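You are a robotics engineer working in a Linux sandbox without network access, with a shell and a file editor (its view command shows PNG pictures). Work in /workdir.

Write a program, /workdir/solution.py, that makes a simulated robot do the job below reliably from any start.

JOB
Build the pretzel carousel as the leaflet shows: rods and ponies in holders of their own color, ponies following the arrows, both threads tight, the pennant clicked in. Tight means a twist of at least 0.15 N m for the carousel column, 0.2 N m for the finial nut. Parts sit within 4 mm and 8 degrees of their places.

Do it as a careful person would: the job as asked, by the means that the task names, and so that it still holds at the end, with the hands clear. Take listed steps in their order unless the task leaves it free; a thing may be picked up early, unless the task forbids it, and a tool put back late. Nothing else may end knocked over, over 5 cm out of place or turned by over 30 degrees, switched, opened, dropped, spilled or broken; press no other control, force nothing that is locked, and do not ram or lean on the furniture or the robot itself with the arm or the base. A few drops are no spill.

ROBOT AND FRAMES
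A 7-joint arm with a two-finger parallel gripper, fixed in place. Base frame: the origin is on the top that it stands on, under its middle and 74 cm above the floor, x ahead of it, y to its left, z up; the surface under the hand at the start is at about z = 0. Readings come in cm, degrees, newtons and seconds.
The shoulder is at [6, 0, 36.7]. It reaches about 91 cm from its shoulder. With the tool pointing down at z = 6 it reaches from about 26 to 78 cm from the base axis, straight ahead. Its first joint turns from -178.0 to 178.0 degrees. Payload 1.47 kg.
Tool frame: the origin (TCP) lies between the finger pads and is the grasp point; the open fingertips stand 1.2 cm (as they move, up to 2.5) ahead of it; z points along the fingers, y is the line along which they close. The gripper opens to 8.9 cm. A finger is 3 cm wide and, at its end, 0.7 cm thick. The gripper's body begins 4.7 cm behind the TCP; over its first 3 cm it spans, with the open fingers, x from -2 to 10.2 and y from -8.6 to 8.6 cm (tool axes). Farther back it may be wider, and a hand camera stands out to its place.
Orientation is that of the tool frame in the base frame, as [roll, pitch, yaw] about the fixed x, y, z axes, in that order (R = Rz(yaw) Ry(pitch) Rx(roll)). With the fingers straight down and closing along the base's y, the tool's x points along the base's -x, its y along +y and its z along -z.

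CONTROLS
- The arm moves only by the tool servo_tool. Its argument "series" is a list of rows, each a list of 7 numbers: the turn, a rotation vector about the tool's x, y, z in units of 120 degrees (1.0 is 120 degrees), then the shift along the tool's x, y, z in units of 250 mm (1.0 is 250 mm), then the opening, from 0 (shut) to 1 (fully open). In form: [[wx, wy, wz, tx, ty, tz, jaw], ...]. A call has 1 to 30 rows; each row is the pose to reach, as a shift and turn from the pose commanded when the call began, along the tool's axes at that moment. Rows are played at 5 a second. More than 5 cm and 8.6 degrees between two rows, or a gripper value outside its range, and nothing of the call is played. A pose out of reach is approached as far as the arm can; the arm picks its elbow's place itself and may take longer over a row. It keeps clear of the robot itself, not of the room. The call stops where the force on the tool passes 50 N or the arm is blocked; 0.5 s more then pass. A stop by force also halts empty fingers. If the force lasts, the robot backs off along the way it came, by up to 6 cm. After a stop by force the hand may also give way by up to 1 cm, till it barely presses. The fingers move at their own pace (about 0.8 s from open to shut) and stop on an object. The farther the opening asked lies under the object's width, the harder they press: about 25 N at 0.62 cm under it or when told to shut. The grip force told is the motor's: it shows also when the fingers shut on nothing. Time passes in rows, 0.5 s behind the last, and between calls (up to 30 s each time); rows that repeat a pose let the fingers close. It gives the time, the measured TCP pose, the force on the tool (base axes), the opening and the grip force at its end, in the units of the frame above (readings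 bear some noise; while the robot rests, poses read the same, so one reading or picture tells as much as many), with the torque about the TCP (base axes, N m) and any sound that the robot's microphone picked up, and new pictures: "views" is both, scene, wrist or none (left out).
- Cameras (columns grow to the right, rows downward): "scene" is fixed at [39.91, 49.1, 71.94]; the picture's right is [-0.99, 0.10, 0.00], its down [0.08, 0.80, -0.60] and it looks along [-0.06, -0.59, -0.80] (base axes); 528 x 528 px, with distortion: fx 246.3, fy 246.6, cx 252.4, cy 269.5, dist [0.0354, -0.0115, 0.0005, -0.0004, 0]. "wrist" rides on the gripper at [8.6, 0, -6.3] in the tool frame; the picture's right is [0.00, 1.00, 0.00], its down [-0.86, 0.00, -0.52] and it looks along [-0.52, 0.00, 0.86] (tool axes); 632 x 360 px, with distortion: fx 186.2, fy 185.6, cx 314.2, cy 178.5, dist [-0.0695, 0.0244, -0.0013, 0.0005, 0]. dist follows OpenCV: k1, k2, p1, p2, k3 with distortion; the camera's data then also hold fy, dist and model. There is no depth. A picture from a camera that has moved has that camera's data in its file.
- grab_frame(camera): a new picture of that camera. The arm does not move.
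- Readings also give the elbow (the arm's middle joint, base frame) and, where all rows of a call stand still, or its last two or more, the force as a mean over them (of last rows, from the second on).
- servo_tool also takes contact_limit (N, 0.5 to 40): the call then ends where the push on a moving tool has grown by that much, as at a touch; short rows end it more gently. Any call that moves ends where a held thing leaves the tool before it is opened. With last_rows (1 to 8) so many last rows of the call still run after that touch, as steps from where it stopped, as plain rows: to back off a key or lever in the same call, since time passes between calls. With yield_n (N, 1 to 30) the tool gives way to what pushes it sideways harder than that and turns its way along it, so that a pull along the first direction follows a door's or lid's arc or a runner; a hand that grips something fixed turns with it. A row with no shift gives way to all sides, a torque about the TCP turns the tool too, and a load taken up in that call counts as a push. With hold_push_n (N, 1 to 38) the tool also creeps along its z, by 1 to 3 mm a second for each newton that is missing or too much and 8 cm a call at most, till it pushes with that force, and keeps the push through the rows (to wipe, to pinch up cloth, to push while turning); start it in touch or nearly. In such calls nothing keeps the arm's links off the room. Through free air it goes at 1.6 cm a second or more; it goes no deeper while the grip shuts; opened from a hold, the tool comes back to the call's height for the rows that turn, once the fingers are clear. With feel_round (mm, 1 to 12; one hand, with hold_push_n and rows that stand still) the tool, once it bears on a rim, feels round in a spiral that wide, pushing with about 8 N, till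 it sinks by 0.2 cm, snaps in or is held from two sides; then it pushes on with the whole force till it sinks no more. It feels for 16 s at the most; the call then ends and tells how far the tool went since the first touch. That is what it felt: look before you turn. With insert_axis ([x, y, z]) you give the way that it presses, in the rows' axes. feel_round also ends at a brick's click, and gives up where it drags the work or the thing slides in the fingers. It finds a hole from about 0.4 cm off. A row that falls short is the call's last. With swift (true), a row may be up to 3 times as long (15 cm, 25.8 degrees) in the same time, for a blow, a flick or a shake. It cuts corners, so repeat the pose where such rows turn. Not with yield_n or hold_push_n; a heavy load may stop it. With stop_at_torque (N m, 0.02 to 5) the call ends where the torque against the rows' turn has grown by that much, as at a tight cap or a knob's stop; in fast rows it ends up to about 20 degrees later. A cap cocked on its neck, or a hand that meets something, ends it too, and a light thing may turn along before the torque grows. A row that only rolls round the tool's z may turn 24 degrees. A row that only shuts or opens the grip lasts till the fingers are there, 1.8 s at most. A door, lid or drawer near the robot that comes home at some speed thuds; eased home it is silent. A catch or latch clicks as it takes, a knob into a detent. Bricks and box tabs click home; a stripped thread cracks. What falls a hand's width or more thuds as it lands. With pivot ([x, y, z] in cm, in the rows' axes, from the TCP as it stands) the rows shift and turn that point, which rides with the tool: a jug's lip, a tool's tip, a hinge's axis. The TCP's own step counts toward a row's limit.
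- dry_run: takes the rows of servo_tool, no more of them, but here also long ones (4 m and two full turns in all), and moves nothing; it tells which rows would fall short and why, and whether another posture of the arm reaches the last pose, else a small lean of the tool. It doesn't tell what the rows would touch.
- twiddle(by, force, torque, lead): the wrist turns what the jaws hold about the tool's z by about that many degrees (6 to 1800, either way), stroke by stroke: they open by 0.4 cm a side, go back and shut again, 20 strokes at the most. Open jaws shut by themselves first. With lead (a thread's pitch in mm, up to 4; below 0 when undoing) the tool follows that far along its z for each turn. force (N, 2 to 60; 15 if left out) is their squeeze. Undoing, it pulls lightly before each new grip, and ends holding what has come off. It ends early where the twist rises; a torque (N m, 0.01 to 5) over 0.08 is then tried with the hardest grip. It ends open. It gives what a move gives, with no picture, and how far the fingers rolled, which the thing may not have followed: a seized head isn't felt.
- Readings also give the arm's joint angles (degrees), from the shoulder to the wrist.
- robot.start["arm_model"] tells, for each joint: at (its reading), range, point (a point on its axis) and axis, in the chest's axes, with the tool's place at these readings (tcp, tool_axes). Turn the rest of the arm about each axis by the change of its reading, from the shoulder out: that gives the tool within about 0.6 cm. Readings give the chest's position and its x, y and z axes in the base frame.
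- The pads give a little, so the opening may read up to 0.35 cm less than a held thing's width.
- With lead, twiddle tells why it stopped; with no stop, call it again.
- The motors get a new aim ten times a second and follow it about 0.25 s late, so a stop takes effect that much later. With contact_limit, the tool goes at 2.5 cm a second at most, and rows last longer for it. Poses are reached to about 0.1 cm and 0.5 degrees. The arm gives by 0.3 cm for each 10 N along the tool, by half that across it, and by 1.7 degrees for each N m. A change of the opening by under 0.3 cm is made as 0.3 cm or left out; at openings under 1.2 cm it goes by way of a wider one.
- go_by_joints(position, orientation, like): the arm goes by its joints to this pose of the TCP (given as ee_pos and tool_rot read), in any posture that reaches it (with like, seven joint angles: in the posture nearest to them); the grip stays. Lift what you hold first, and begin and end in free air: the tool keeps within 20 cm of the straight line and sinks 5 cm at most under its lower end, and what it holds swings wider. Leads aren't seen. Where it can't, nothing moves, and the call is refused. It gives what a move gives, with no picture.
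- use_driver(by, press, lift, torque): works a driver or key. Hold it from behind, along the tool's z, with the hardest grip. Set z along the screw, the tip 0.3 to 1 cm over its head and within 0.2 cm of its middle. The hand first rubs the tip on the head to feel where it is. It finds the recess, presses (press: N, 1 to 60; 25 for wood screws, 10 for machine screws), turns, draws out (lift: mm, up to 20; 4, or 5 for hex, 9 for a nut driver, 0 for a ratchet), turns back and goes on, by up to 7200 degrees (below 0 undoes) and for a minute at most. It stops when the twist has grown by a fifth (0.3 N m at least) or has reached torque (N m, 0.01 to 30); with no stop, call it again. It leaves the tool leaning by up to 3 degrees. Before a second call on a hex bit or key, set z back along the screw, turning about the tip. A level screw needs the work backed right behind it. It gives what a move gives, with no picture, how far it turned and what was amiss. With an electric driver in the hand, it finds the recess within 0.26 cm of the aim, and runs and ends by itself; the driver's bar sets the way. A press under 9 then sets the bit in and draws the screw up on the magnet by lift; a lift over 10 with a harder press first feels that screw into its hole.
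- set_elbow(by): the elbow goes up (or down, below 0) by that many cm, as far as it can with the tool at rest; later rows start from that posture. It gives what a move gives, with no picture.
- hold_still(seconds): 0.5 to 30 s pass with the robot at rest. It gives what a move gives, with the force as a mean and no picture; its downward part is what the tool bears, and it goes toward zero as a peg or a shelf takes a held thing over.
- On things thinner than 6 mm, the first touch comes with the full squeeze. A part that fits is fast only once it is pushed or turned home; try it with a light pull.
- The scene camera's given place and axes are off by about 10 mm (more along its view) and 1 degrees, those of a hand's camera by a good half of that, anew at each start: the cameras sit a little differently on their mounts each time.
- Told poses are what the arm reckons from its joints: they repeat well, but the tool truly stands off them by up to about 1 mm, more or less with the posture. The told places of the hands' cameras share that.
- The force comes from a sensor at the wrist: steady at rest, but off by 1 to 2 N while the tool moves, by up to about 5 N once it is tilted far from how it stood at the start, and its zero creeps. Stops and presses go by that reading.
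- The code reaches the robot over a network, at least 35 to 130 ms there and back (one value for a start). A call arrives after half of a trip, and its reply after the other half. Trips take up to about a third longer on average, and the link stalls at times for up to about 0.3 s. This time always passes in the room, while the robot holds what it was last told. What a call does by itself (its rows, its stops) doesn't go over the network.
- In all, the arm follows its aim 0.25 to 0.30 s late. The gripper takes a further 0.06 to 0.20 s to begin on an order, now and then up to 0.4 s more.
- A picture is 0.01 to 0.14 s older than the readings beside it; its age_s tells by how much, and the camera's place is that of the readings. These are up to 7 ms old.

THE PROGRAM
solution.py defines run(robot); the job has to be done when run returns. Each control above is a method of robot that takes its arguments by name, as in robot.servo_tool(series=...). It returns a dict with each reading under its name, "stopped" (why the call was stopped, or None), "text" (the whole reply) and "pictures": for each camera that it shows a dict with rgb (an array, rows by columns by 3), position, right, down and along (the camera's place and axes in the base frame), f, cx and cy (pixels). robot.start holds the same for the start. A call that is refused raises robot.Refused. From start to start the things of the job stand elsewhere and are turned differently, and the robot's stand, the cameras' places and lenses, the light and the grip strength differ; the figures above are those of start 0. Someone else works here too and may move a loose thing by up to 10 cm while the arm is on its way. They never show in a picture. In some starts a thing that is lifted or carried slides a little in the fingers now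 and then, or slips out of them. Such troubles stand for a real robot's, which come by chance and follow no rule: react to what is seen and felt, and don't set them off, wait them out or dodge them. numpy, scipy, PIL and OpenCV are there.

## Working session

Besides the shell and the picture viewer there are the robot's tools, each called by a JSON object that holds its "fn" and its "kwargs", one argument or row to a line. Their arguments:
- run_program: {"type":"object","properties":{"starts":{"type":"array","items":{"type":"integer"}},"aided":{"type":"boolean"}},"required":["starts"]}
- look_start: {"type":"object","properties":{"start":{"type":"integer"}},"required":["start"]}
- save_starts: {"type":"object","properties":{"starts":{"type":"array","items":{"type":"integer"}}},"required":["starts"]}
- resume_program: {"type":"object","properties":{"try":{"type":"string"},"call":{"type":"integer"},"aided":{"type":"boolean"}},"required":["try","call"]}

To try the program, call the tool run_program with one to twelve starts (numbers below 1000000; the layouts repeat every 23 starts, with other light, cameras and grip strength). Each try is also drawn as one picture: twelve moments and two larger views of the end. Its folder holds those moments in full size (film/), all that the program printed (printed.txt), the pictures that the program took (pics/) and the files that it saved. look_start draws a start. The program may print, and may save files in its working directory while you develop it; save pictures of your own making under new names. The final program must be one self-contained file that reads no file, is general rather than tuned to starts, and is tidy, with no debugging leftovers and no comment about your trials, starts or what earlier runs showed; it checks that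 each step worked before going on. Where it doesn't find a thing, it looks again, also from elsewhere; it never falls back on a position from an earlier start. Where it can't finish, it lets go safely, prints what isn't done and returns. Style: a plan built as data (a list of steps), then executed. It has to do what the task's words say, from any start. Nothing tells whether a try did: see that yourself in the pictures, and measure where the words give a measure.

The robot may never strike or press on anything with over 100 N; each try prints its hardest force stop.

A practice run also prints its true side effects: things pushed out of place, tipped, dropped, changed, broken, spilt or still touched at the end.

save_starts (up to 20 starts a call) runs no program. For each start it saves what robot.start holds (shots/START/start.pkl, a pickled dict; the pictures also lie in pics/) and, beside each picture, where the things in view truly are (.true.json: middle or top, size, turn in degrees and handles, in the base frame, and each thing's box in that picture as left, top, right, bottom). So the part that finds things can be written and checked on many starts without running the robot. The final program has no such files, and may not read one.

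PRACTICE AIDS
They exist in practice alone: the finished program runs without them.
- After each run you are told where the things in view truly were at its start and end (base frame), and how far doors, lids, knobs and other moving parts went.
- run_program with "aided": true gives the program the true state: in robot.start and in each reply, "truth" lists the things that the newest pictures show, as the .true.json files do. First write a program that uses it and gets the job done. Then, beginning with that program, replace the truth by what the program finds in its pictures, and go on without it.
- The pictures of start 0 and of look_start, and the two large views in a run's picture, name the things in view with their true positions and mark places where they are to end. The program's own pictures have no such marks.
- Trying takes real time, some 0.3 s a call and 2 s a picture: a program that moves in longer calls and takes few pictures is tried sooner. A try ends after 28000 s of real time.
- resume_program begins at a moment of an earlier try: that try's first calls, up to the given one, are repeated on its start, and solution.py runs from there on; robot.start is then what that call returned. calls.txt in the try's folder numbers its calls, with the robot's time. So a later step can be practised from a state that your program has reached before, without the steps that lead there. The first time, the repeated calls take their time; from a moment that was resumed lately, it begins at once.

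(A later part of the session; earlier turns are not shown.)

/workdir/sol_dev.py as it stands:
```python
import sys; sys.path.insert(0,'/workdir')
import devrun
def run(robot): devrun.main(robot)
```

```bash
cd /workdir && cat src/f_shapes.py
```

```text
# ---------------------------------------------------------------- the kit's shapes (cm, z up from each part's foot)

ROUND = tuple(range(0, 360, 15))
LEANS = (-45, -30, -15, 0, 15, 30, 45)
FLANKS = {"on its left": 1, "on its right": -1}
EDGEWISE = frame(R=rot("x", 90))

# 'swivel' is the yaw by which the shutting fingers turn the thing, 'brush' how far they may have to edge other things aside.
Grip = collections.namedtuple("Grip", "pose width opening cost swivel brush", defaults=(0.0, 0.0, 0.0))
Rest = collections.namedtuple("Rest", "pose grips")


def pinches(point, width, sides, leans=LEANS, best=0, cost=0.0, short=0.0):
    """Grips round a vertical through the point, with the fingers' lowest corner at the point's height."""
    grips = []
    for side, lean in itertools.product(sides, leans):
        corner = 1.2 * np.clip(lean / 35, -1, 1)
        offset = polar(short * np.sign(lean), side, (1.5 - abs(corner)) * abs(math.sin(math.radians(lean))))
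        pose = hand_pose(point + offset, side, lean) @ frame((-corner, 0, -tip_reach(width)))
        grips.append(Grip(pose, width, round(width + 1.2, 1), cost + (abs(lean - best) / 30) ** 2))
    return grips


def snatches(contacts, middle, width, closing, angles, cost=0.0):
    """Rough grips from all round the y axis of the turn 'closing', with the fingertips just past the points of contact."""
    grips = []
    for angle, flip, depth, brush in itertools.product(angles, (0, 180), (0, 0.25, 0.9), (0, 0.3)):
        R = closing @ rot("y", angle) @ rot("z", flip)
        place = (*(middle @ R)[:2], (contacts @ R)[:, 2].max() + depth - tip_reach(width))
        grips.append(Grip(frame(R @ place, R), width, round(width + 1.2 - 1.7 * brush, 1),
                          cost + 0.5 / (depth + 0.25) + 8 * brush, brush=brush))
    return grips


def edge_snatches(profile):
    """Rough grips on the rim of a flat thing in the x-z plane, wherever the pads meet two points that face each other."""
    rim = np.insert(np.linspace(profile, np.roll(profile, -1, axis=0), 8).reshape(-1, 2), 1, 0, axis=1)
    grips = []
    for angle, offset in itertools.product(range(0, 180, 10), np.arange(-7, 7, 0.6)):
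        closing = rot("y", angle) @ rot("z", 90)
        _, along, across = (rim @ closing).T
        swept, pressed = (np.abs(across - offset) < half for half in (1.75, 1.25))
        low, high = along[swept].min(initial=9), along[swept].max(initial=-9)
        pairs = itertools.product(*(np.flatnonzero(pressed & (np.abs(along - end) < 0.05)) for end in (low, high)))
        skew, pair = min(((abs(across[i] - across[j]), [i, j]) for i, j in pairs), default=(9, None))
        if skew < 0.27 * (high - low) and high - low > 1.5:
            grips += snatches(rim[pair], closing @ (0, (low + high) / 2, offset), round(high - low, 1), closing,
                              (70, 90, 110, 250, 270, 290), 1 + 10 * skew / (high - low))
    return grips


def rest(grips, pose=np.eye(4)):
    """A way to lie on the table; the grips are given as it lies there."""
    return Rest(pose, [grip._replace(pose=inv(pose) @ grip.pose) for grip in grips])


def on_its_side(height, tilt=90.0):
    return frame((0, 0, height), rot("y", tilt))


class Shape:
    """solids give the outline, blocks the bulk, spots the colours seen from afar and body those seen from close by;
    turns are the yaws that leave it the same. The jaws shut by 'squeeze' under its width: a little for what is brittle.
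    The rough grips serve to pick it up however it has fallen."""

    def __init__(self, solids, blocks, spots, turns=(0,), rests=None, squeeze=FULL_OPENING, body=None, rough=()):
        self.solids, self.blocks, self.turns, self.squeeze = solids, blocks, turns, squeeze
        self.spots, self.body = ([(colour, np.array(P, float)) for colour, P in groups] for groups in (spots, body or spots))
        self.rests = rests or {"upright": rest([])}
        self.rough = rough or [grip for way in self.rests.values() for grip in way.grips]
        self.balls = blocks.balls()


def stack(*tiers):
    return sum((cylinder(*tier) for tier in tiers), Blocks())


def on_axis(*heights):
    return [(0, 0, z) for z in heights]


BASE_TOP = 2.6
SLOTS = [flat(0, 0, 60 * k) @ flat(7.44, 0, 90, BASE_TOP) for k in range(6)]
CUPS = [flat(0, 0, 60 * k + 30) @ flat(4.01, 0, 0, BASE_TOP) for k in range(6)]
ARROWS = [flat(0, 0, 60 * k + 30) @ flat(7.85, 0, 90, BASE_TOP) for k in range(6)]
POCKET = rectangle(1.05, 0.39)[::-1]
SLOT_RIM = [(x, y, 1.2) for x in (-0.9, 0, 0.9) for y in (-0.55, 0.55)]
CUP_RIM = ring(0.9, 1.6, 6)

BASE = Shape(
    [Lathe([(9.2, 0), (9.2, BASE_TOP), (0, BASE_TOP)], pitch=0.8)]
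    + [Prism(outline, 0, 1.2, T) for T in SLOTS for outline in (rectangle(1.41, 0.75), POCKET)]
    + [Lathe([(1.075, 0), (1.075, 1.62), (0.8, 1.62), (0.55, 0)], T) for T in CUPS],
    stack((9.2, 0, BASE_TOP), (0.4, BASE_TOP, 3.9))
    + sum((box(-1.41, 1.41, -0.75, 0.75, 0, 1.2, T) for T in SLOTS), Blocks())
    + sum((cylinder(1.075, 0, 1.62, T) for T in CUPS), Blocks()),
    [("brown", np.r_[ring(1.8, BASE_TOP, 6), ring(6.3, BASE_TOP, 6, 30), ring(8.5, BASE_TOP, 12, 15)]),
     ("paint", np.concatenate([apply(T, SLOT_RIM[::5]) for T in SLOTS])),
     ("candy", np.concatenate([apply(T, CUP_RIM[::3]) for T in CUPS]))],
    turns=range(0, 360, 60),
    rests={"upright": rest(pinches((0, 0, 2.8), 0.8, ROUND))})

COLUMN = Shape(
    [Lathe([(0, 0), (1.47, 0), (1.47, 1.6), (1.12, 1.6), (1.12, 7.8), (0.8, 7.8), (0.8, 14), (0.39, 14),
            (0.39, 17.1), (0, 17.1)])],
    stack((1.47, 0, 1.6), (1.12, 1.6, 7.8), (0.8, 7.8, 14), (0.39, 14, 17.1)),
    [("brass", [(0, y, 0.8) for y in (-0.8, 0, 0.8)]), ("candy", [(0, y, z) for y in (-0.6, 0.6) for z in (2.5, 4, 5.5, 7)]),
     ("white", on_axis(9, 10.5, 12, 13.3))],
    turns=ROUND,
    rests={"lying": rest([grip for along, width, cost in ((6, 2.2, 0), (3.6, 2.2, 1), (10.1, 1.6, 2))
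                          for grip in pinches((along, 0, 0.25), width, (0, 180), cost=cost)], on_its_side(1.47, 93)),
           "upright": rest(pinches((0, 0, 11.3), 1.6, ROUND) + pinches((0, 0, 5.2), 2.2, ROUND, (-45, 45), cost=0.5))})

GUIDE_HOLES = ring(4, 0, 6, 30)

GUIDE = Shape(
    [Lathe([(0.85, 0), (5.5, 0), (5.5, 0.5), (1.39, 0.5), (1.39, 2), (0.85, 2), (0.85, 0)])]
    + [Lathe([(2, 0.5), (0.95, 0.5), (0.95, 0), (2, 0)], frame(p)) for p in GUIDE_HOLES],
    stack((5.5, 0, 0.5), (1.39, 0.5, 2)),
    [("brass", np.r_[ring(2.2, 0.5, 6), ring(4.4, 0.5, 6), ring(4.9, 0.5, 12, 15)]), ("table", GUIDE_HOLES)],
    turns=range(0, 360, 60),
    rests={"upright": rest(pinches((0, 0, 0.7), 2.7, ROUND, (-45, -36, -25, 25, 36, 45), best=-10))})

ROD = Shape(
    [Lathe([(0, 0), (0.55, 0), (0.55, 3.0), (0.72, 3.3), (0.72, 11.7)], pitch=0.5),
     Lathe([polar(0.72, a)[:2] + (0, 11.68) for a in (-15, 10, 30, 50, 70, 90)], pitch=0.15)],
    stack((0.55, 0, 3.2), (0.72, 3.2, 11.85), (0.45, 11.85, 12.25)),
    [("own", on_axis(4.5, 6.5, 8.5, 10, 11.5))],
    turns=ROUND,
    rests={"upright": rest(pinches((0, 0, 10.3), 1.4, ROUND, best=8)),
           "lying": rest([grip for along, height, cost in ((10.5, 0.15, 0), (10.5, 0.45, 1), (8.5, 0.15, 3), (6, 0.15, 5))
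                          for grip in pinches((along, 0, height), 1.4, (0, 180), cost=cost)], on_its_side(0.72))},
    squeeze=0.38,
    body=[("own", on_axis(3.8, 5.5, 7, 8.5, 10, 11.9)), ("baked", on_axis(0.5, 1.5, 2.6))])

PONY_PROFILE = [
    (-2.32, 3.19), (-2.09, 3.73), (-1.86, 3.68), (-1.87, 2.93), (-2.19, 2.23), (-2.21, 1.53), (-1.88, 1.53), (-1.75, 2.22),
    (-1.15, 2.89), (-0.32, 2.89), (-0.32, 1.5), (-1, 1.39), (-1, 0), (1, 0), (1, 1.39), (0.32, 1.5), (0.32, 2.88),
    (1.09, 2.87), (1.41, 2.1), (1.3, 1.48), (1.59, 1.47), (1.84, 2.09), (1.63, 2.82), (2.12, 2.8), (2.41, 2.27),
    (2.61, 2.32), (2.45, 3.04), (1.74, 3.54), (1.81, 4.64), (2.31, 4.42), (2.63, 4.52), (2.64, 4.77), (1.94, 5.65),
    (1.85, 5.99), (1.54, 5.69), (0.98, 5.41), (0.36, 4.4), (-0.8, 4.3), (-1.29, 4.34), (-1.6, 4.17), (-2.15, 4.23),
    (-2.61, 3.74), (-2.68, 2.9)]
SADDLE = [(-0.82, 4.3), (-0.8, 3.42), (-0.24, 3.21), (0.31, 3.42), (0.35, 4.4)]

NOSE_TO_TAIL = (pinches((0, 0, 1.9), 5.3, (90, 270), LEANS + (-38, -22, 22, 38))
                + pinches((0, 0, 1.4), 5.3, (90, 270), LEANS + (-38, -22, 22, 38), cost=0.8)
                + pinches((0, 0, 1.9), 5.3, (90, 270), (-45, -38, 12, 15, 18, 30, 38), cost=2.0, short=0.6)
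                + pinches((0, 0, 1.9), 5.3, (90, 270), (12,), cost=3.0, short=1.2))


def lying_pony(side):
    """The rest on one of its flanks. From the table it is taken straight from above; the slanting grips with which
    it can be stood up reach past it, so they serve only on a perch."""
    pose = frame((0, 0, 0.4), rot("x", -90 * side))
    straight = rest(pinches((0, side * 3.45, 0.12), 5.3, (90, 270), (-5, 0, 5))
                    + pinches((0, side * -0.3, 0.12), 2.0, (90, 270), (0,), cost=1.0), pose).grips
    slanting = NOSE_TO_TAIL + pinches((0, 0, 1.9), 5.3, (90, 270), (-60, -52, 52, 60))
    return Rest(pose, [grip for grip in straight + slanting if (pose @ grip.pose)[2, 2] < -0.45])


PONY = Shape(
    [Prism(PONY_PROFILE, -0.4, 0.4, EDGEWISE, faces=(1, -1))]
    + [Prism(SADDLE, 0.4 * face, 0.4 * face, EDGEWISE, faces=(face,)) for face in (1, -1)],
    box(-1.0, 1.0, -0.35, 0.35, 0, 1.4) + box(-0.32, 0.32, -0.35, 0.35, 1.4, 2.85) + box(-2.6, 2.6, -0.4, 0.4, 2.85, 4.2)
    + box(0.8, 2.3, -0.4, 0.4, 4.2, 5.6) + cylinder(0.2, 4.2, 6.0),
    [("own", [(-1.4, 0, 3.6), (0.8, 0, 3.5), (1.25, 0, 4.2), (1.5, 0, 5.1)])],
    rests={"upright": rest(NOSE_TO_TAIL + pinches((-0.2, 0, 2.9), 0.8, (0, 180), cost=1.5)),
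           **{name: lying_pony(side) for name, side in FLANKS.items()}},
    squeeze=0.45,
    body=[("own", [(-2.35, 0, 3.7), (-1.4, 0, 3.6), (0.8, 0, 3.5), (1.25, 0, 4.2), (1.5, 0, 5.2), (2.3, 0, 4.75),
                   (-1.95, 0, 2.1), (1.6, 0, 2.1)]), ("brass", [(0, 0, 2.2), (-0.65, 0, 0.5), (0.65, 0, 0.5)])],
    rough=snatches([(2.65, 0, 4.7), (-2.65, 0, 3.4), (2.6, 0, 2.3)], (0, 0, 3.5), 5.3, rot("z", 90), ROUND)
    + snatches([(-0.8, 0, 3.6), (0.4, 0, 4.2), (0.4, 0, 3.0)], (0, 0, 3.6), 0.8, np.eye(3), ROUND)
    + edge_snatches(PONY_PROFILE))

CANOPY = Shape(
    [Lathe([(9.1, 0), (9.2, 0), (9.2, 1.6), (4.8, 3.9), (1.28, 4.6), (1.28, 5.8), (0.45, 5.8), (0.45, 4.6)], pitch=0.4)],
    stack((9.2, 0, 1.6), (8.2, 1.6, 2.5), (6.5, 2.5, 3.4), (4.8, 3.4, 4.1), (2.6, 4.1, 4.55), (1.28, 4.55, 5.8)),
    [("candy", np.r_[ring(3.2, 4.2, 7), ring(6, 3.3, 11)]), ("candy", ring(8.3, 2.1, 17)), ("pink", ring(7, 2.8, 21)),
     ("brass", ring(0.8, 5.8, 4))],
    turns=ROUND,
    rests={"upright": rest(pinches((0, 0, 4.72), 2.55, ROUND, best=-10))})

NUT = Shape(
    [Lathe([(0, 0), (1.38, 0), (1.38, 1.37), (0.8, 1.75), (0.8, 2.7), (0.46, 2.7), (0.3, 2.4)], pitch=0.2)],
    stack((1.38, 0, 1.4), (0.8, 1.4, 2.7)),
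    [("brass", ring(0.85, 1.2, 6))],
    turns=ROUND,
    rests={"upright": rest(pinches((0, 0, 0.2), 2.7, ROUND)),
           "lying": rest(pinches((2.1, 0, 0.12), 2.7, (0, 180), (-45, 45)), on_its_side(1.38))})

PENNANT = Shape(
    [Lathe([(0, 0), (0.27, 0), (0.27, 4.45), (0, 4.45)], pitch=0.2),
     Prism([(0.27, 2.15), (3.5, 3.0), (0.27, 4.2)], -0.17, 0.17, EDGEWISE, 0.2, (1, -1))],
    cylinder(0.27, 0, 4.45) + box(0.3, 1.7, -0.15, 0.15, 2.45, 3.8) + box(1.7, 3.1, -0.15, 0.15, 2.8, 3.3),
    [("green", [(0.6, 0, 2.6), (0.6, 0, 3.7), (1.6, 0, 3.1), (2.6, 0, 3.05)])],
    rests={"upright": rest([grip._replace(opening=opening, swivel=swivel)
                            for size, opening in ((0, 2.2), (35, 2.4), (35, 3.4), (55, 3.0), (55, 3.8), (55, 4.6))
                            for swivel in {size, -size}
                            for grip in pinches((0, 0, 2.0), 0.6, (swivel, swivel + 180), LEANS + (-38, 38), cost=size / 12)]),
           **{name: rest(pinches((1.62, 3.0 * side, 0.1), 3.7, (90, 270)), frame((0, 0, 0.27), rot("x", -90 * side)))
              for name, side in FLANKS.items()}})

PENNANT_PUSHES = [grip._replace(opening=0) for grip in pinches((0, 0, 4.9), 0, ROUND, (-15, 0, 15))]

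SOCKETS = [flat(0, 7.6 - 3.8 * k, 0, 1.2) for k in range(6)]
PERCHES = [flat(0, 5.7 - 3.8 * k, yaw, 3.0) for k in range(5) for yaw in (0, 180)]
PENNANT_SOCKET = flat(0, 11.8, 0, 1.27)
PENNANT_SAG = frame(R=rot("y", 7))

RACK = Shape(
    [Prism([(-2.4, -13.25), (2.4, -13.25), (2.4, 13.75), (-2.4, 13.75)], 0, 1.2, pitch=0.6, faces=(1, -1))],
    box(-2.4, 2.4, -13.25, 13.75, 0, 1.2) + cylinder(0.7, 1.2, 2.3, flat(0, 11.8))
    + sum((cylinder(1.05, 0, 1.8, T) for T in SOCKETS), Blocks()),
    [("wood", [(x, y, 1.2) for x in (-1.7, 1.7) for y in np.linspace(-12.3, 12.8, 9)]),
     ("wood", [(-1.3, 12.8, 1.2), (0, 13.1, 1.2), (1.3, 12.8, 1.2)])])

STALLS = [flat(x, y, 0, 1.0) for x in (-4.3, 4.3) for y in (-6, 0, 6)]

TRAY = Shape(
    [Prism(rectangle(7.77, 8.42), 0, 0.9, pitch=0.6, faces=(1, -1))]
    + [Prism(outline, -0.1, 0.91, T) for T in STALLS for outline in (rectangle(1.34, 0.68), POCKET)],
    box(-7.8, 7.8, -8.5, 8.5, 0, 0.95) + sum((box(-1.4, 1.4, -0.72, 0.72, 0, 0.95, T) for T in STALLS), Blocks()),
    [("wood", [(x, y, 1) for x in (-7, -3.5, 0, 3.5, 7) for y in (-7.7, -3, 3, 7.7)])],
    turns=(0, 180))

PEG_BLOCK = Shape(
    [Prism(rectangle(3.2, 3.2), 0, 1.2, faces=(1, -1))],
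    box(-3.2, 3.2, -3.2, 3.2, 0, 1.2) + cylinder(0.4, 1.2, 2.4),
    [("wood", [(x, y, 1.2) for x in (-2.4, 0, 2.4) for y in (-2.4, 0, 2.4) if x or y])],
    turns=range(0, 360, 90))

SHEET = frame(R=rot("x", 61))

LEAFLET = Shape(
    [Prism([(-21, 0), (21, 0), (21, 30.4), (-21, 30.4)], -0.1, 0, SHEET, 1.5, (1, -1))],
    box(-21, 21, 0, 30.4, -0.6, 0, SHEET) + box(-21, 21, 1, 19.3, 0, 0.5) + box(-14, 14, 0, 24, -8, 0, SHEET),
    [("white", apply(SHEET, [(x, y, 0) for x in np.linspace(-20, 20, 9) for y in rows])) for rows in ((1.2,), (9, 18, 28))]
    + [("white", apply(SHEET, [(x, y, 0) for y in (1.2, 4, 7)])) for x in (-20, 20)]
    + [("table", [(x, -1.2, 0) for x in np.linspace(-20, 20, 9)]), ("inside", [(-12, 15, 0), (12, 15, 0)])])

SLIM = (ROD, COLUMN, PENNANT)
CARRIERS = (BASE, RACK, TRAY, PEG_BLOCK)
```

```bash
cd /workdir && cat src/g_fit.py | sed -n 1,140p; cat src/p_kit.py
```

```text
# ---------------------------------------------------------------- things and where they sit

# A place for a thing: 'turns' are the yaws that fit as well, 'lift' is how far above it the thing is free,
# 'depth' how far it goes in below the last rim that could hold it up, 'spins' whether the hand turns round there,
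# 'guide' a loose plate that it passes on the way in.
Seat = collections.namedtuple("Seat", "host pose turns lift depth spins rest guide",
                              defaults=(ROUND, 1.0, 1.2, False, "upright", None))


class Thing:
    """Something on the table. Its pose is kept relative to its host, so it follows whatever it stands in.
    It is 'fast' once it is screwed or clicked to its host."""

    def __init__(self, name, shape, colour=None, berths=()):
        self.name, self.shape, self.colour, self.berths = name, shape, colour, berths
        self.host, self.local, self.seat, self.guests, self.marks = None, np.eye(4), None, [], []
        self.rest, self.fast = next(iter(shape.rests)), False

    def __str__(self):
        return f"{self.colour} {self.name}" if self.colour else self.name

    @property
    def T(self):
        return self.host.T @ self.local if self.host else self.local

    @property
    def held(self):
        return self.host.held if isinstance(self.host, Thing) else self.host is not None

    def put(self, local, host=None, rest="upright", seat=None):
        if self.host:
            self.host.guests.remove(self)
        if host:
            host.guests.append(self)
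        self.host, self.local, self.rest, self.seat = host, local, rest, seat
        return self

    def settle(self, seat, turn=0.0):
        return self.put(seat.pose @ flat(0, 0, turn), seat.host, seat.rest, seat)

    def lay(self, T, seats=()):
        """Takes a pose in which the thing was seen: in one of the seats, or else loose and named by its nearest rest."""
        for seat in seats:
            D = inv(seat_pose(seat)) @ T
            if norm(D[:2, 3]) < 0.45 and -1 < D[2, 3] < 0.45 and D[2, 2] > math.cos(math.radians(10)):
                aligned = seat.turns is ROUND or any(abs(wrap(yaw_of(D) - turn)) < 6 for turn in seat.turns)
                return self.put(inv(seat.host.T) @ T, seat.host, seat.rest, seat if aligned else seat._replace())
        spun = [T @ flat(0, 0, turn) for turn in (range(360) if self.shape.turns is ROUND else (0,))]
        rests = self.shape.rests
        name, T = max(itertools.product(rests, spun), key=lambda way: rests[way[0]].pose[2, :3] @ way[1][2, :3])
        on_top = T[2, 3] > rests[name].pose[2, 3] + 0.3
        return self.put(T, None, name, Seat(None, T, lift=3.0) if on_top else None)

    def grips(self):
        """The grips for the way it lies; none where it lies askew."""
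        pose, grips = self.shape.rests[self.rest]
        return grips if pose[2, :3] @ self.T[2, :3] > math.cos(math.radians(10)) else []

    def painted(self, spots):
        """Coloured spots of its shape as (colour, points in the base frame)."""
        return [(self.colour if colour == "own" else colour, apply(self.T, P)) for colour, P in spots]

    def root(self):
        return self.host.root() if isinstance(self.host, Thing) else self

    def family(self):
        return [self] + [member for guest in self.guests for member in guest.family()]

    def blocks(self):
        return self.shape.blocks.moved(self.T)


def bulk(things):
    return sum((thing.blocks() for thing in things), Blocks())


@contextlib.contextmanager
def in_thought(things):
    """Lets things be moved in the scene, and puts them back afterwards."""
    before = [(thing.local, thing.host, thing.rest, thing.seat) for thing in things]
    try:
        yield
    finally:
        for thing, state in zip(things, before):
            thing.put(*state)


def seat_pose(seat, turn=0.0):
    return (seat.host.T if seat.host else np.eye(4)) @ seat.pose @ flat(0, 0, turn)


class Scene:
    """The table and the things on it, as last seen."""

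    def __init__(self, table):
        self.table, self.things, self.explored = table, [], False

    def others(self, things=()):
        return [thing for thing in self.things if thing not in things and not thing.held]

    def vacant(self, seats, thing):
        """Those of the seats that are free for a thing."""
        return [seat for seat in seats if not any(norm((other.T - seat_pose(seat))[:3, 3]) < 1
                                                  for other in self.others([thing, seat.host]))]

    def roomy(self, thing):
        """Whether a thing lies well away from all else."""
        return (self.table.room + bulk(self.others(thing.family()))).gap(moved_balls(thing.T, thing.shape.balls)) > 5

    def obstacles(self, without=()):
        return self.table.room + self.table.top + (bulk(self.others(without)) if self.explored else self.table.unexplored)

    def spots(self, thing, shoulder, rest="upright", apart=8):
        """Seats on the bare table: first those that are roomy, well off its edges and at a handy distance from the arm."""
        P = apply(self.table.T, grid(*(np.arange(-h, h, 2.0) for h in self.table.half)).reshape(-1, 3))
        balls = moved_balls(thing.shape.rests[rest].pose, thing.shape.balls)
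        middle = (balls.min(axis=0) + balls.max(axis=0))[:2] / 2
        size = (np.linalg.norm(balls[:, :2] - middle, axis=1) + balls[:, 3]).max()
        blocks = self.table.room + bulk(self.others(thing.family()))
        foot, waist, head = (blocks.nearest(P + z * UP) for z in (1, 8, 20))
        foot, verge = np.minimum(foot, waist) - size, self.table.inset(P) - size
        cost = (((np.linalg.norm((P - shoulder)[:, :2], axis=1) - 44) / 12) ** 2 + 4 * np.maximum(0, 1 - head / 26)
                + 1.5 * np.maximum(0, 1 - foot / 8) + 4 * np.maximum(0, 1 - verge / 22)
                + np.linalg.norm(P - thing.T[:3, 3], axis=1) / 50)
        cost[(foot < 1.5) | (verge < 3)] = np.inf
        while np.isfinite(cost.min()):
            p = P[np.argmin(cost)]
            cost[np.linalg.norm(P - p, axis=1) < apart] = np.inf
            if rest == "upright":
                yield Seat(None, flat(*p[:2], yaw_of(thing.T)))
                continue
            for yaw in heading(p - shoulder) + np.array([70, -70]):
                yield Seat(None, flat(*p[:2], yaw) @ flat(*-middle) @ thing.shape.rests[rest].pose, (0,), rest=rest)


# ---------------------------------------------------------------- fitting outlines to pictures

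def seen_outline(things, view, hiders):
    """Points on the things' outlines that the view should show, their pixels and the outline's normals there."""
    rows = []
# ---------------------------------------------------------------- the kit and the plan

@dataclasses.dataclass
class Step:
    """Steps of one stage may be taken in any order; 'skill' is the method of Job that carries the step out."""
    stage: int
    skill: str
    thing: Thing
    seat: Seat = None
    done: bool = False
    tries: int = 0
    put_off: int = 0

    def __str__(self):
        return f"{self.skill.replace('_', ' ')} the {self.thing}"


class Kit:
    """The things of the job, each in its holder. 'ride' is 0 where the arrows run counter-clockwise, else 180."""

    def __init__(self):
        self.base, self.column, self.guide = Thing("base", BASE), Thing("column", COLUMN), Thing("rod guide", GUIDE)
        self.canopy, self.nut = Thing("canopy", CANOPY), Thing("finial nut", NUT)
        self.rack, self.tray = Thing("rod rack", RACK), Thing("pony tray", TRAY)
        self.leaflet, self.peg_block = Thing("leaflet", LEAFLET), Thing("peg block", PEG_BLOCK)
        sockets = [Seat(self.rack, T, ROUND, 2.6, 1.8) for T in SOCKETS]
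        stalls = [Seat(self.tray, T, (0, 180), 1.6, 0.95) for T in STALLS]
        perches = [Seat(self.rack, T @ flat(0, -2 * side) @ PONY.rests[name].pose, (0,), 1.0, 3.0, rest=name)
                   for T in PERCHES for name, side in FLANKS.items()]
        self.rods = [Thing("rod", ROD, "candy", sockets).settle(seat) for seat in sockets]
        self.ponies = [Thing("pony", PONY, "paint", stalls + perches).settle(seat) for seat in stalls]
        socket = Seat(self.rack, PENNANT_SOCKET, ROUND, 1.8, 1.0)
        self.pennant = Thing("pennant", PENNANT, None, [socket]).settle(socket)
        self.loose = [self.base, self.leaflet, self.canopy, self.rack, self.tray, self.guide, self.peg_block,
                      self.column, self.nut]
        self.ride = 0


def make_plan(kit, shoulder):
    """The leaflet's steps. Rods and ponies go to holders of their own colour, those at a handy distance first."""
    def on_column(height, lift, depth, turns=ROUND, spins=False):
        return Seat(kit.base, flat(0, 0, 0, height), turns, lift, depth, spins)

    def matched(parts, holders):
        for part in sorted(parts, key=lambda part: awkwardness(part.T, shoulder)):
            yield part, holders.pop([colour for colour, _ in holders].index(part.colour))[1]

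    colours = [colour for colour, _ in kit.base.marks]
    cups = [(colour, Seat(kit.base, T, ROUND, 9.3, 1.6, guide=kit.guide)) for colour, T in zip(colours[:6], CUPS)]
    slots = [(colour, Seat(kit.base, T, (kit.ride,), 2.0, 1.1)) for colour, T in zip(colours[6:], SLOTS)]
    return [Step(1, "make_room_round", kit.base),
            Step(2, "screw_on", kit.column, on_column(3.1, 1.8, 0.8, spins=True)),
            Step(3, "seat", kit.guide, on_column(10.4, 10.3, 1.2, GUIDE.turns)),
            *(Step(4, "seat", rod, seat) for rod, seat in matched(kit.rods, cups)),
            *(Step(5, "seat", pony, seat) for pony, seat in matched(kit.ponies, slots)),
            Step(6, "look_over", kit.base),
            Step(7, "seat", kit.canopy, on_column(13.0, 7.7, 1.2)),
            Step(8, "screw_on", kit.nut, on_column(19.65, 1.0, 0.8, spins=True)),
            Step(9, "click_in", kit.pennant, on_column(20.6, 1.8, 0.9))]
```

```bash
cd /workdir && cp sol_dev.py solution.py && cat mk.sh lg.py ctx.py && cat t_way.py | head -50
```

```text
cat src/0_head.py src/[a-y]_*.py > lib.py
import sys,re,glob
d=sorted(glob.glob('/workdir/runs/%s_start%s'%tuple(sys.argv[1].split(':'))))[0]
L=open(d+'/log.txt').read().split('\n'); a=int(sys.argv[2]); b=int(sys.argv[3]); on=False
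for l in L:
    m=re.match(r'(\d+) ',l)
    if m: on=a<=int(m.group(1))<=b
    if on:
        l=re.sub(r"\{'contact_limit': ([\d.]+)\}",r'c\1',l); l=re.sub(r' t [\d.]+','',l); l=l.replace(', ',',').replace('servo ','')
        if 'v' not in sys.argv[4:]: l=re.sub(r' T \[.*?\]','',l)
        if 'q' not in sys.argv[4:]: l=re.sub(r' q \[.*?\]| dq3 -?0','',l)
        if 'mean force' in l: l=re.sub(r"'mean force: \[.*?\]',?",'',l)
        if l.strip() not in('','[]'): print(re.sub(' +',' ',l)[:230])
# ctx.py pattern before run:start... : the log lines before each trouble
import sys,re,glob
pat,k=sys.argv[1],int(sys.argv[2])
for a in sys.argv[3:]:
  for d in sorted(glob.glob('/workdir/runs/%s_start%s'%tuple(a.split(':')))):
    L=open(d+'/log.txt').read().split('\n'); M=[]
    for l in L:
        if 'HELD' in l and M and 'HELD' in M[-1]:
            if float(re.search(r' m([\d.]+)',l)[1])>float(re.search(r' m([\d.]+)',M[-1])[1]): M[-1]=l
        else: M.append(l)
    for i,l in enumerate(M):
        if l.startswith('##') and re.search(pat,l):
            print('==',d[-12:])
            for x in M[i-k:i+1]:
                x=re.sub(r"\{'contact_limit': ([\d.]+)\}",r'c\1',x); x=re.sub(r' t [\d.]+| T \[.*?\]| dq3 -?0','',x).replace(', ',',').replace('servo ','').replace('go_by_joints REFUSED it found no way there; nothing moved','REF')
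                print(re.sub(' +',' ',x)[:200])
import sys,glob,re,ast; sys.path.insert(0,'/workdir')
import devrun
from lib import *
tot=collections.Counter()
for d in sorted(glob.glob('runs/%s_start*'%sys.argv[1]),key=lambda d:int(d.split('start')[1])%23):
    j=devrun.load(sorted(glob.glob(d+'/job*.pkl'))[0]); tb=j.scene.table; kin=j.motion.kin; near=np.sign(inv(tb.T)[1,3])
    last=None; held=False; out=[]; w0=9; n=0
    for l in open(d+'/log.txt'):
        m=re.search(r' w ([\d.]+) q (\[.*?\])',l)
        if not m: continue
        w=float(m[1]); q=np.array(ast.literal_eval(m[2]),float)
        if abs(w-w0)>0.25: held=w<w0 and ' n1 ' in l and w>0.3 and lastlow
        w0=w
        lastlow='contact_limit' in l
        if 'go_by' in l and held and last is not None:
            P=kin.forward(np.linspace(last,q,12))[:,:3,3]; e=tb.half[1]-near*apply(inv(tb.T),P)[:,1]; n+=1
            L=np.linalg.norm(np.diff(P,axis=0),axis=1)
            for b in (0,5,10,20,99): tot[b]+=L[e[1:]<b].sum()
            tot['high']+=L[P[1:,2]>32].sum()
            if e.min()<8: out.append('%s:w%.1f e%.0f z%.0f'%(l.split()[0],w,e.min(),P[np.argmin(e),2]))
        last=q
    print(int(d.split('start')[1])%23,n,' '.join(out)[:170])
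print({k:round(v/tot[99],3) for k,v in tot.items()})
```

{"fn": "run_program", "kwargs": {
  "starts": [1034,1029,1025,1026,1031],
  "aided": true
}}

```text
start 1034: the program ran to its end; ended at 2196 s after 854 calls; force stops 0; side effects: none; picture: runs/047_start1034/film.png
truly, at the start (base frame, cm): carousel base middle [39.5, 8.1, 2.1], turned 51.0 degrees; rod guide middle [64.7, 13.2, 1.0], turned -137.0 degrees; pink pretzel rod middle [25.6, -1.4, 7.4], turned 43.0 degrees; white pretzel rod middle [33.4, -9.8, 7.4], turned 43.0 degrees; pink pretzel rod middle [28.2, -4.2, 7.4], turned 43.0 degrees; white pretzel rod middle [35.9, -12.6, 7.4], turned 43.0 degrees; pink pretzel rod middle [30.8, -7.0, 7.4], turned 43.0 degrees; white pretzel rod middle [38.5, -15.4, 7.4], turned 43.0 degrees; blue pony middle [16.9, -14.5, 4.0], turned -126.0 degrees; yellow pony middle [21.7, -18.0, 4.0], turned -126.0 degrees; purple pony middle [26.6, -21.5, 4.0], turned -126.0 degrees; blue pony middle [11.9, -21.5, 4.0], turned -126.0 degrees; yellow pony middle [16.7, -25.0, 4.0], turned -126.0 degrees; purple pony middle [21.6, -28.5, 4.0], turned -126.0 degrees; striped canopy middle [79.3, 26.1, 2.9], turned -147.0 degrees; carousel column middle [47.1, 28.2, 1.1], turned -6.0 degrees
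truly, at the end (base frame, cm): carousel base middle [39.4, 8.1, 2.1], turned 51.0 degrees; rod guide middle [39.4, 8.1, 11.4], turned -131.0 degrees; pink pretzel rod middle [42.5, 5.6, 8.8], turned -24.0 degrees; white pretzel rod middle [43.1, 9.5, 8.8], turned 95.0 degrees; pink pretzel rod middle [35.7, 6.7, 8.8], turned -34.0 degrees; white pretzel rod middle [38.7, 4.2, 8.8], turned -3.0 degrees; pink pretzel rod middle [40.1, 12.0, 8.8], turned 123.0 degrees; white pretzel rod middle [36.4, 10.7, 8.8], turned 141.0 degrees; blue pony middle [34.7, 2.4, 5.6], turned -39.0 degrees; yellow pony middle [42.0, 1.2, 5.6], turned 21.0 degrees; purple pony middle [46.7, 6.9, 5.6], turned 80.0 degrees; blue pony middle [44.1, 13.8, 5.6], turned 140.0 degrees; yellow pony middle [36.9, 15.1, 5.6], turned -160.0 degrees; purple pony middle [37.1, 37.1, 0.4], turned -148.0 degrees; striped canopy middle [79.3, 26.1, 2.9], turned -147.0 degrees; carousel column middle [39.4, 8.1, 11.2], turned 67.0 degrees
prepared
done: make room round the base
done: screw on the column
done: seat the rod guide
done: seat the white rod
done: seat the white rod
done: seat the white rod
done: seat the pink rod
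done: seat the pink rod
done: seat the pink rod
seat the purple pony: there is no free way
seat the purple pony: there is no free way
seat the purple pony: there is no free way
seat the purple pony: there is no free way
seat the purple pony: there is no free way
seat the purple pony: there is no free way
seat the purple pony: there is no free way
seat the purple pony: there is no free way
seat the purple pony: there is no free way
seat the purple pony: there is no free way
seat the purple pony: there is no free way
seat the purple pony: there is no free way
done: seat the purple pony
done: seat the yellow pony
seat the yellow pony: the fingers don't get round the yellow pony
done: seat the yellow pony
seat the blue pony: the fingers don't get round the blue pony
done: seat the blue pony
done: seat the blue pony
not done: seat the purple pony
not done: look over the base
not done: seat the canopy
not done: screw on the finial nut
not done: click in the pennant

start 1029: the program ran to its end; ended at 1708 s after 777 calls; force stops 0; side effects: none; picture: runs/047_start1029/film.png
truly, at the start (base frame, cm): carousel base middle [27.3, 21.7, 2.1], turned 123.0 degrees; rod guide middle [56.0, 11.1, 1.0], turned -145.0 degrees; pink pretzel rod middle [26.7, -3.4, 7.4], turned 42.0 degrees; white pretzel rod middle [34.2, -11.9, 7.4], turned 42.0 degrees; pink pretzel rod middle [29.2, -6.2, 7.4], turned 42.0 degrees; white pretzel rod middle [36.8, -14.8, 7.4], turned 42.0 degrees; pink pretzel rod middle [31.7, -9.1, 7.4], turned 42.0 degrees; white pretzel rod middle [39.3, -17.6, 7.4], turned 42.0 degrees; blue pony middle [19.7, -14.3, 4.0], turned -141.0 degrees; yellow pony middle [23.5, -19.0, 4.0], turned -141.0 degrees; purple pony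 middle [27.3, -23.6, 4.0], turned -141.0 degrees; blue pony middle [13.1, -19.8, 4.0], turned -141.0 degrees; yellow pony middle [16.9, -24.4, 4.0], turned -141.0 degrees; purple pony middle [20.7, -29.1, 4.0], turned -141.0 degrees; striped canopy middle [68.8, 36.5, 2.9], turned -36.0 degrees; carousel column middle [78.2, 20.6, 1.1], turned -130.0 degrees
truly, at the end (base frame, cm): carousel base middle [38.5, 13.2, 2.1], turned 122.0 degrees; blue pony middle [34.6, 19.5, 5.6], turned -148.0 degrees; purple pony middle [41.9, 19.7, 5.6], turned 152.0 degrees; striped canopy middle [38.5, 13.2, 15.9], turned -34.0 degrees; finial nut middle [38.5, 13.2, 20.2], turned -157.0 degrees; pennant middle [39.3, 14.7, 22.7], turned 63.0 degrees
prepared
make room round the base: the base is not where it was
done: make room round the base
done: screw on the column
done: seat the rod guide
done: seat the white rod
done: seat the white rod
done: seat the white rod
done: seat the pink rod
done: seat the pink rod
done: seat the pink rod
done: seat the purple pony
done: seat the purple pony
done: seat the yellow pony
done: seat the yellow pony
seat the blue pony: the blue pony is not where it was
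seat the blue pony: things don't stand as planned
done: seat the blue pony
done: seat the blue pony
done: look over the base
done: seat the canopy
done: screw on the finial nut
done: click in the pennant

start 1025: the program ran to its end; ended at 1330 s after 603 calls; force stops 0; side effects: none; picture: runs/047_start1025/film.png
truly, at the start (base frame, cm): carousel base middle [40.3, 28.1, 2.1], turned 101.0 degrees; rod guide middle [19.8, 29.6, 1.0], turned 22.0 degrees; pink pretzel rod middle [57.2, 11.8, 7.4], turned 179.0 degrees; white pretzel rod middle [57.5, 23.2, 7.4], turned 179.0 degrees; pink pretzel rod middle [57.3, 15.6, 7.4], turned 179.0 degrees; white pretzel rod middle [57.6, 27.0, 7.4], turned 179.0 degrees; pink pretzel rod middle [57.4, 19.4, 7.4], turned 179.0 degrees; white pretzel rod middle [57.7, 30.8, 7.4], turned 179.0 degrees; blue pony middle [68.9, 19.0, 4.0], turned -10.0 degrees; yellow pony middle [69.9, 24.9, 4.0], turned -10.0 degrees; purple pony middle [70.9, 30.8, 4.0], turned -10.0 degrees; blue pony middle [77.3, 17.5, 4.0], turned -10.0 degrees; yellow pony middle [78.3, 23.4, 4.0], turned -10.0 degrees; purple pony middle [79.3, 29.4, 4.0], turned -10.0 degrees; striped canopy middle [-2.1, 30.9, 2.9], turned -43.0 degrees; carousel column middle [44.3, 6.4, 1.1], turned -133.0 degrees
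truly, at the end (base frame, cm): carousel base middle [40.3, 28.1, 2.1], turned 101.0 degrees; white pretzel rod middle [41.7, 31.8, 8.8], turned 176.0 degrees; blue pony middle [38.9, 35.4, 5.6], turned -169.0 degrees; yellow pony middle [33.3, 30.5, 5.6], turned -109.0 degrees; purple pony middle [45.9, 32.9, 5.6], turned 131.0 degrees; striped canopy middle [40.2, 28.1, 15.9], turned -16.0 degrees; finial nut middle [40.3, 28.1, 20.2], turned -123.0 degrees; pennant middle [41.5, 29.2, 22.7], turned 41.0 degrees; leaflet middle [37.6, 50.8, 13.3], turned -1.0 degrees
prepared
done: make room round the base
done: screw on the column
done: seat the rod guide
done: seat the pink rod
done: seat the pink rod
done: seat the pink rod
done: seat the white rod
done: seat the white rod
done: seat the white rod
done: seat the blue pony
done: seat the yellow pony
done: seat the purple pony
done: seat the blue pony
done: seat the yellow pony
seat the purple pony: things don't stand as planned
done: seat the purple pony
done: look over the base
done: seat the canopy
done: screw on the finial nut
done: click in the pennant

start 1026: the program ran to its end; ended at 1820 s after 858 calls; force stops 0; side effects: none; picture: runs/047_start1026/film.png
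truly, at the start (base frame, cm): carousel base middle [33.9, 14.7, 2.1], turned -55.0 degrees; rod guide middle [59.8, 13.3, 1.0], turned 23.0 degrees; pink pretzel rod middle [23.1, 1.3, 7.4], turned 48.0 degrees; white pretzel rod middle [31.6, -6.3, 7.4], turned 48.0 degrees; pink pretzel rod middle [25.9, -1.2, 7.4], turned 48.0 degrees; white pretzel rod middle [34.4, -8.9, 7.4], turned 48.0 degrees; pink pretzel rod middle [28.7, -3.8, 7.4], turned 48.0 degrees; white pretzel rod middle [37.2, -11.4, 7.4], turned 48.0 degrees; blue pony middle [22.2, -16.5, 4.0], turned -141.0 degrees; yellow pony middle [25.9, -21.2, 4.0], turned -141.0 degrees; purple pony middle [29.7, -25.9, 4.0], turned -141.0 degrees; blue pony middle [15.5, -21.9, 4.0], turned -141.0 degrees; yellow pony middle [19.2, -26.6, 4.0], turned -141.0 degrees; purple pony middle [23.0, -31.2, 4.0], turned -141.0 degrees; striped canopy middle [82.4, 23.8, 2.9], turned -158.0 degrees; carousel column middle [51.9, 2.8, 1.1], turned 155.0 degrees
truly, at the end (base frame, cm): carousel base middle [34.4, 21.5, 2.1], turned -55.0 degrees; blue pony middle [30.1, 27.5, 5.6], turned -145.0 degrees; purple pony middle [37.5, 28.2, 5.6], turned 155.0 degrees; striped canopy middle [34.3, 21.5, 15.9], turned -128.0 degrees; finial nut middle [34.4, 21.5, 20.2], turned -177.0 degrees; pennant middle [34.6, 23.1, 22.7], turned 82.0 degrees
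prepared
done: make room round the base
done: screw on the column
done: seat the rod guide
done: seat the white rod
done: seat the white rod
done: seat the white rod
done: seat the pink rod
done: seat the pink rod
done: seat the pink rod
done: seat the purple pony
done: seat the purple pony
done: seat the yellow pony
seat the yellow pony: the yellow pony is not where it was
done: seat the yellow pony
done: seat the blue pony
seat the blue pony: the blue pony is not where it was
seat the blue pony: the blue pony doesn't go in
done: make room round the base
seat the blue pony: the blue pony doesn't go in
done: make room round the base
seat the blue pony: the blue pony is not where it was
done: seat the blue pony
done: look over the base
done: seat the canopy
done: screw on the finial nut
done: click in the pennant

start 1031: the program ran to its end; ended at 1677 s after 720 calls; force stops 0; side effects: none; picture: runs/047_start1031/film.png
truly, at the start (base frame, cm): carousel base middle [32.3, 36.0, 2.1], turned -86.0 degrees; rod guide middle [34.8, 56.5, 1.0], turned -165.0 degrees; pink pretzel rod middle [20.9, 21.8, 7.4], turned 87.0 degrees; white pretzel rod middle [32.3, 21.2, 7.4], turned 87.0 degrees; pink pretzel rod middle [24.7, 21.6, 7.4], turned 87.0 degrees; white pretzel rod middle [36.1, 21.0, 7.4], turned 87.0 degrees; pink pretzel rod middle [28.5, 21.4, 7.4], turned 87.0 degrees; white pretzel rod middle [39.9, 20.8, 7.4], turned 87.0 degrees; blue pony middle [28.3, 1.9, 4.0], turned -54.0 degrees; yellow pony middle [33.1, 5.4, 4.0], turned -54.0 degrees; purple pony middle [37.9, 9.0, 4.0], turned -54.0 degrees; blue pony middle [33.3, -5.1, 4.0], turned -54.0 degrees; yellow pony middle [38.2, -1.5, 4.0], turned -54.0 degrees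; purple pony middle [43.0, 2.0, 4.0], turned -54.0 degrees; striped canopy middle [33.2, 77.6, 2.9], turned 54.0 degrees; carousel column middle [14.8, 33.2, 1.1], turned 4.0 degrees
truly, at the end (base frame, cm): carousel base middle [32.3, 36.0, 2.1], turned -86.0 degrees; white pretzel rod middle [30.1, 39.3, 8.8], turned 124.0 degrees; blue pony middle [31.8, 43.4, 5.6], turned -177.0 degrees; yellow pony middle [25.7, 39.3, 5.6], turned -117.0 degrees; striped canopy middle [32.3, 36.0, 15.9], turned 54.0 degrees; peg block middle [20.0, 51.5, 1.2], turned -90.0 degrees
prepared
done: make room round the base
done: screw on the column
seat the rod guide: the rod guide is not where it was
done: seat the rod guide
done: seat the white rod
done: seat the white rod
done: seat the white rod
done: seat the pink rod
done: seat the pink rod
done: seat the pink rod
done: seat the purple pony
done: seat the purple pony
done: seat the yellow pony
done: seat the blue pony
done: seat the yellow pony
done: seat the blue pony
done: look over the base
done: seat the blue pony
done: seat the canopy
done: screw on the finial nut
click in the pennant: the pennant is not where it was
click in the pennant: no grip serves for the pennant
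click in the pennant: no grip serves for the pennant
click in the pennant: the pennant is not where it was
click in the pennant: no grip serves for the pennant
click in the pennant: the pennant is not where it was
click in the pennant: no grip serves for the pennant
click in the pennant: the pennant is not where it was
click in the pennant: no grip serves for the pennant
click in the pennant: no grip serves for the pennant
click in the pennant: no grip serves for the pennant
click in the pennant: no grip serves for the pennant
click in the pennant: the pennant is not where it was
not done: click in the pennant
```

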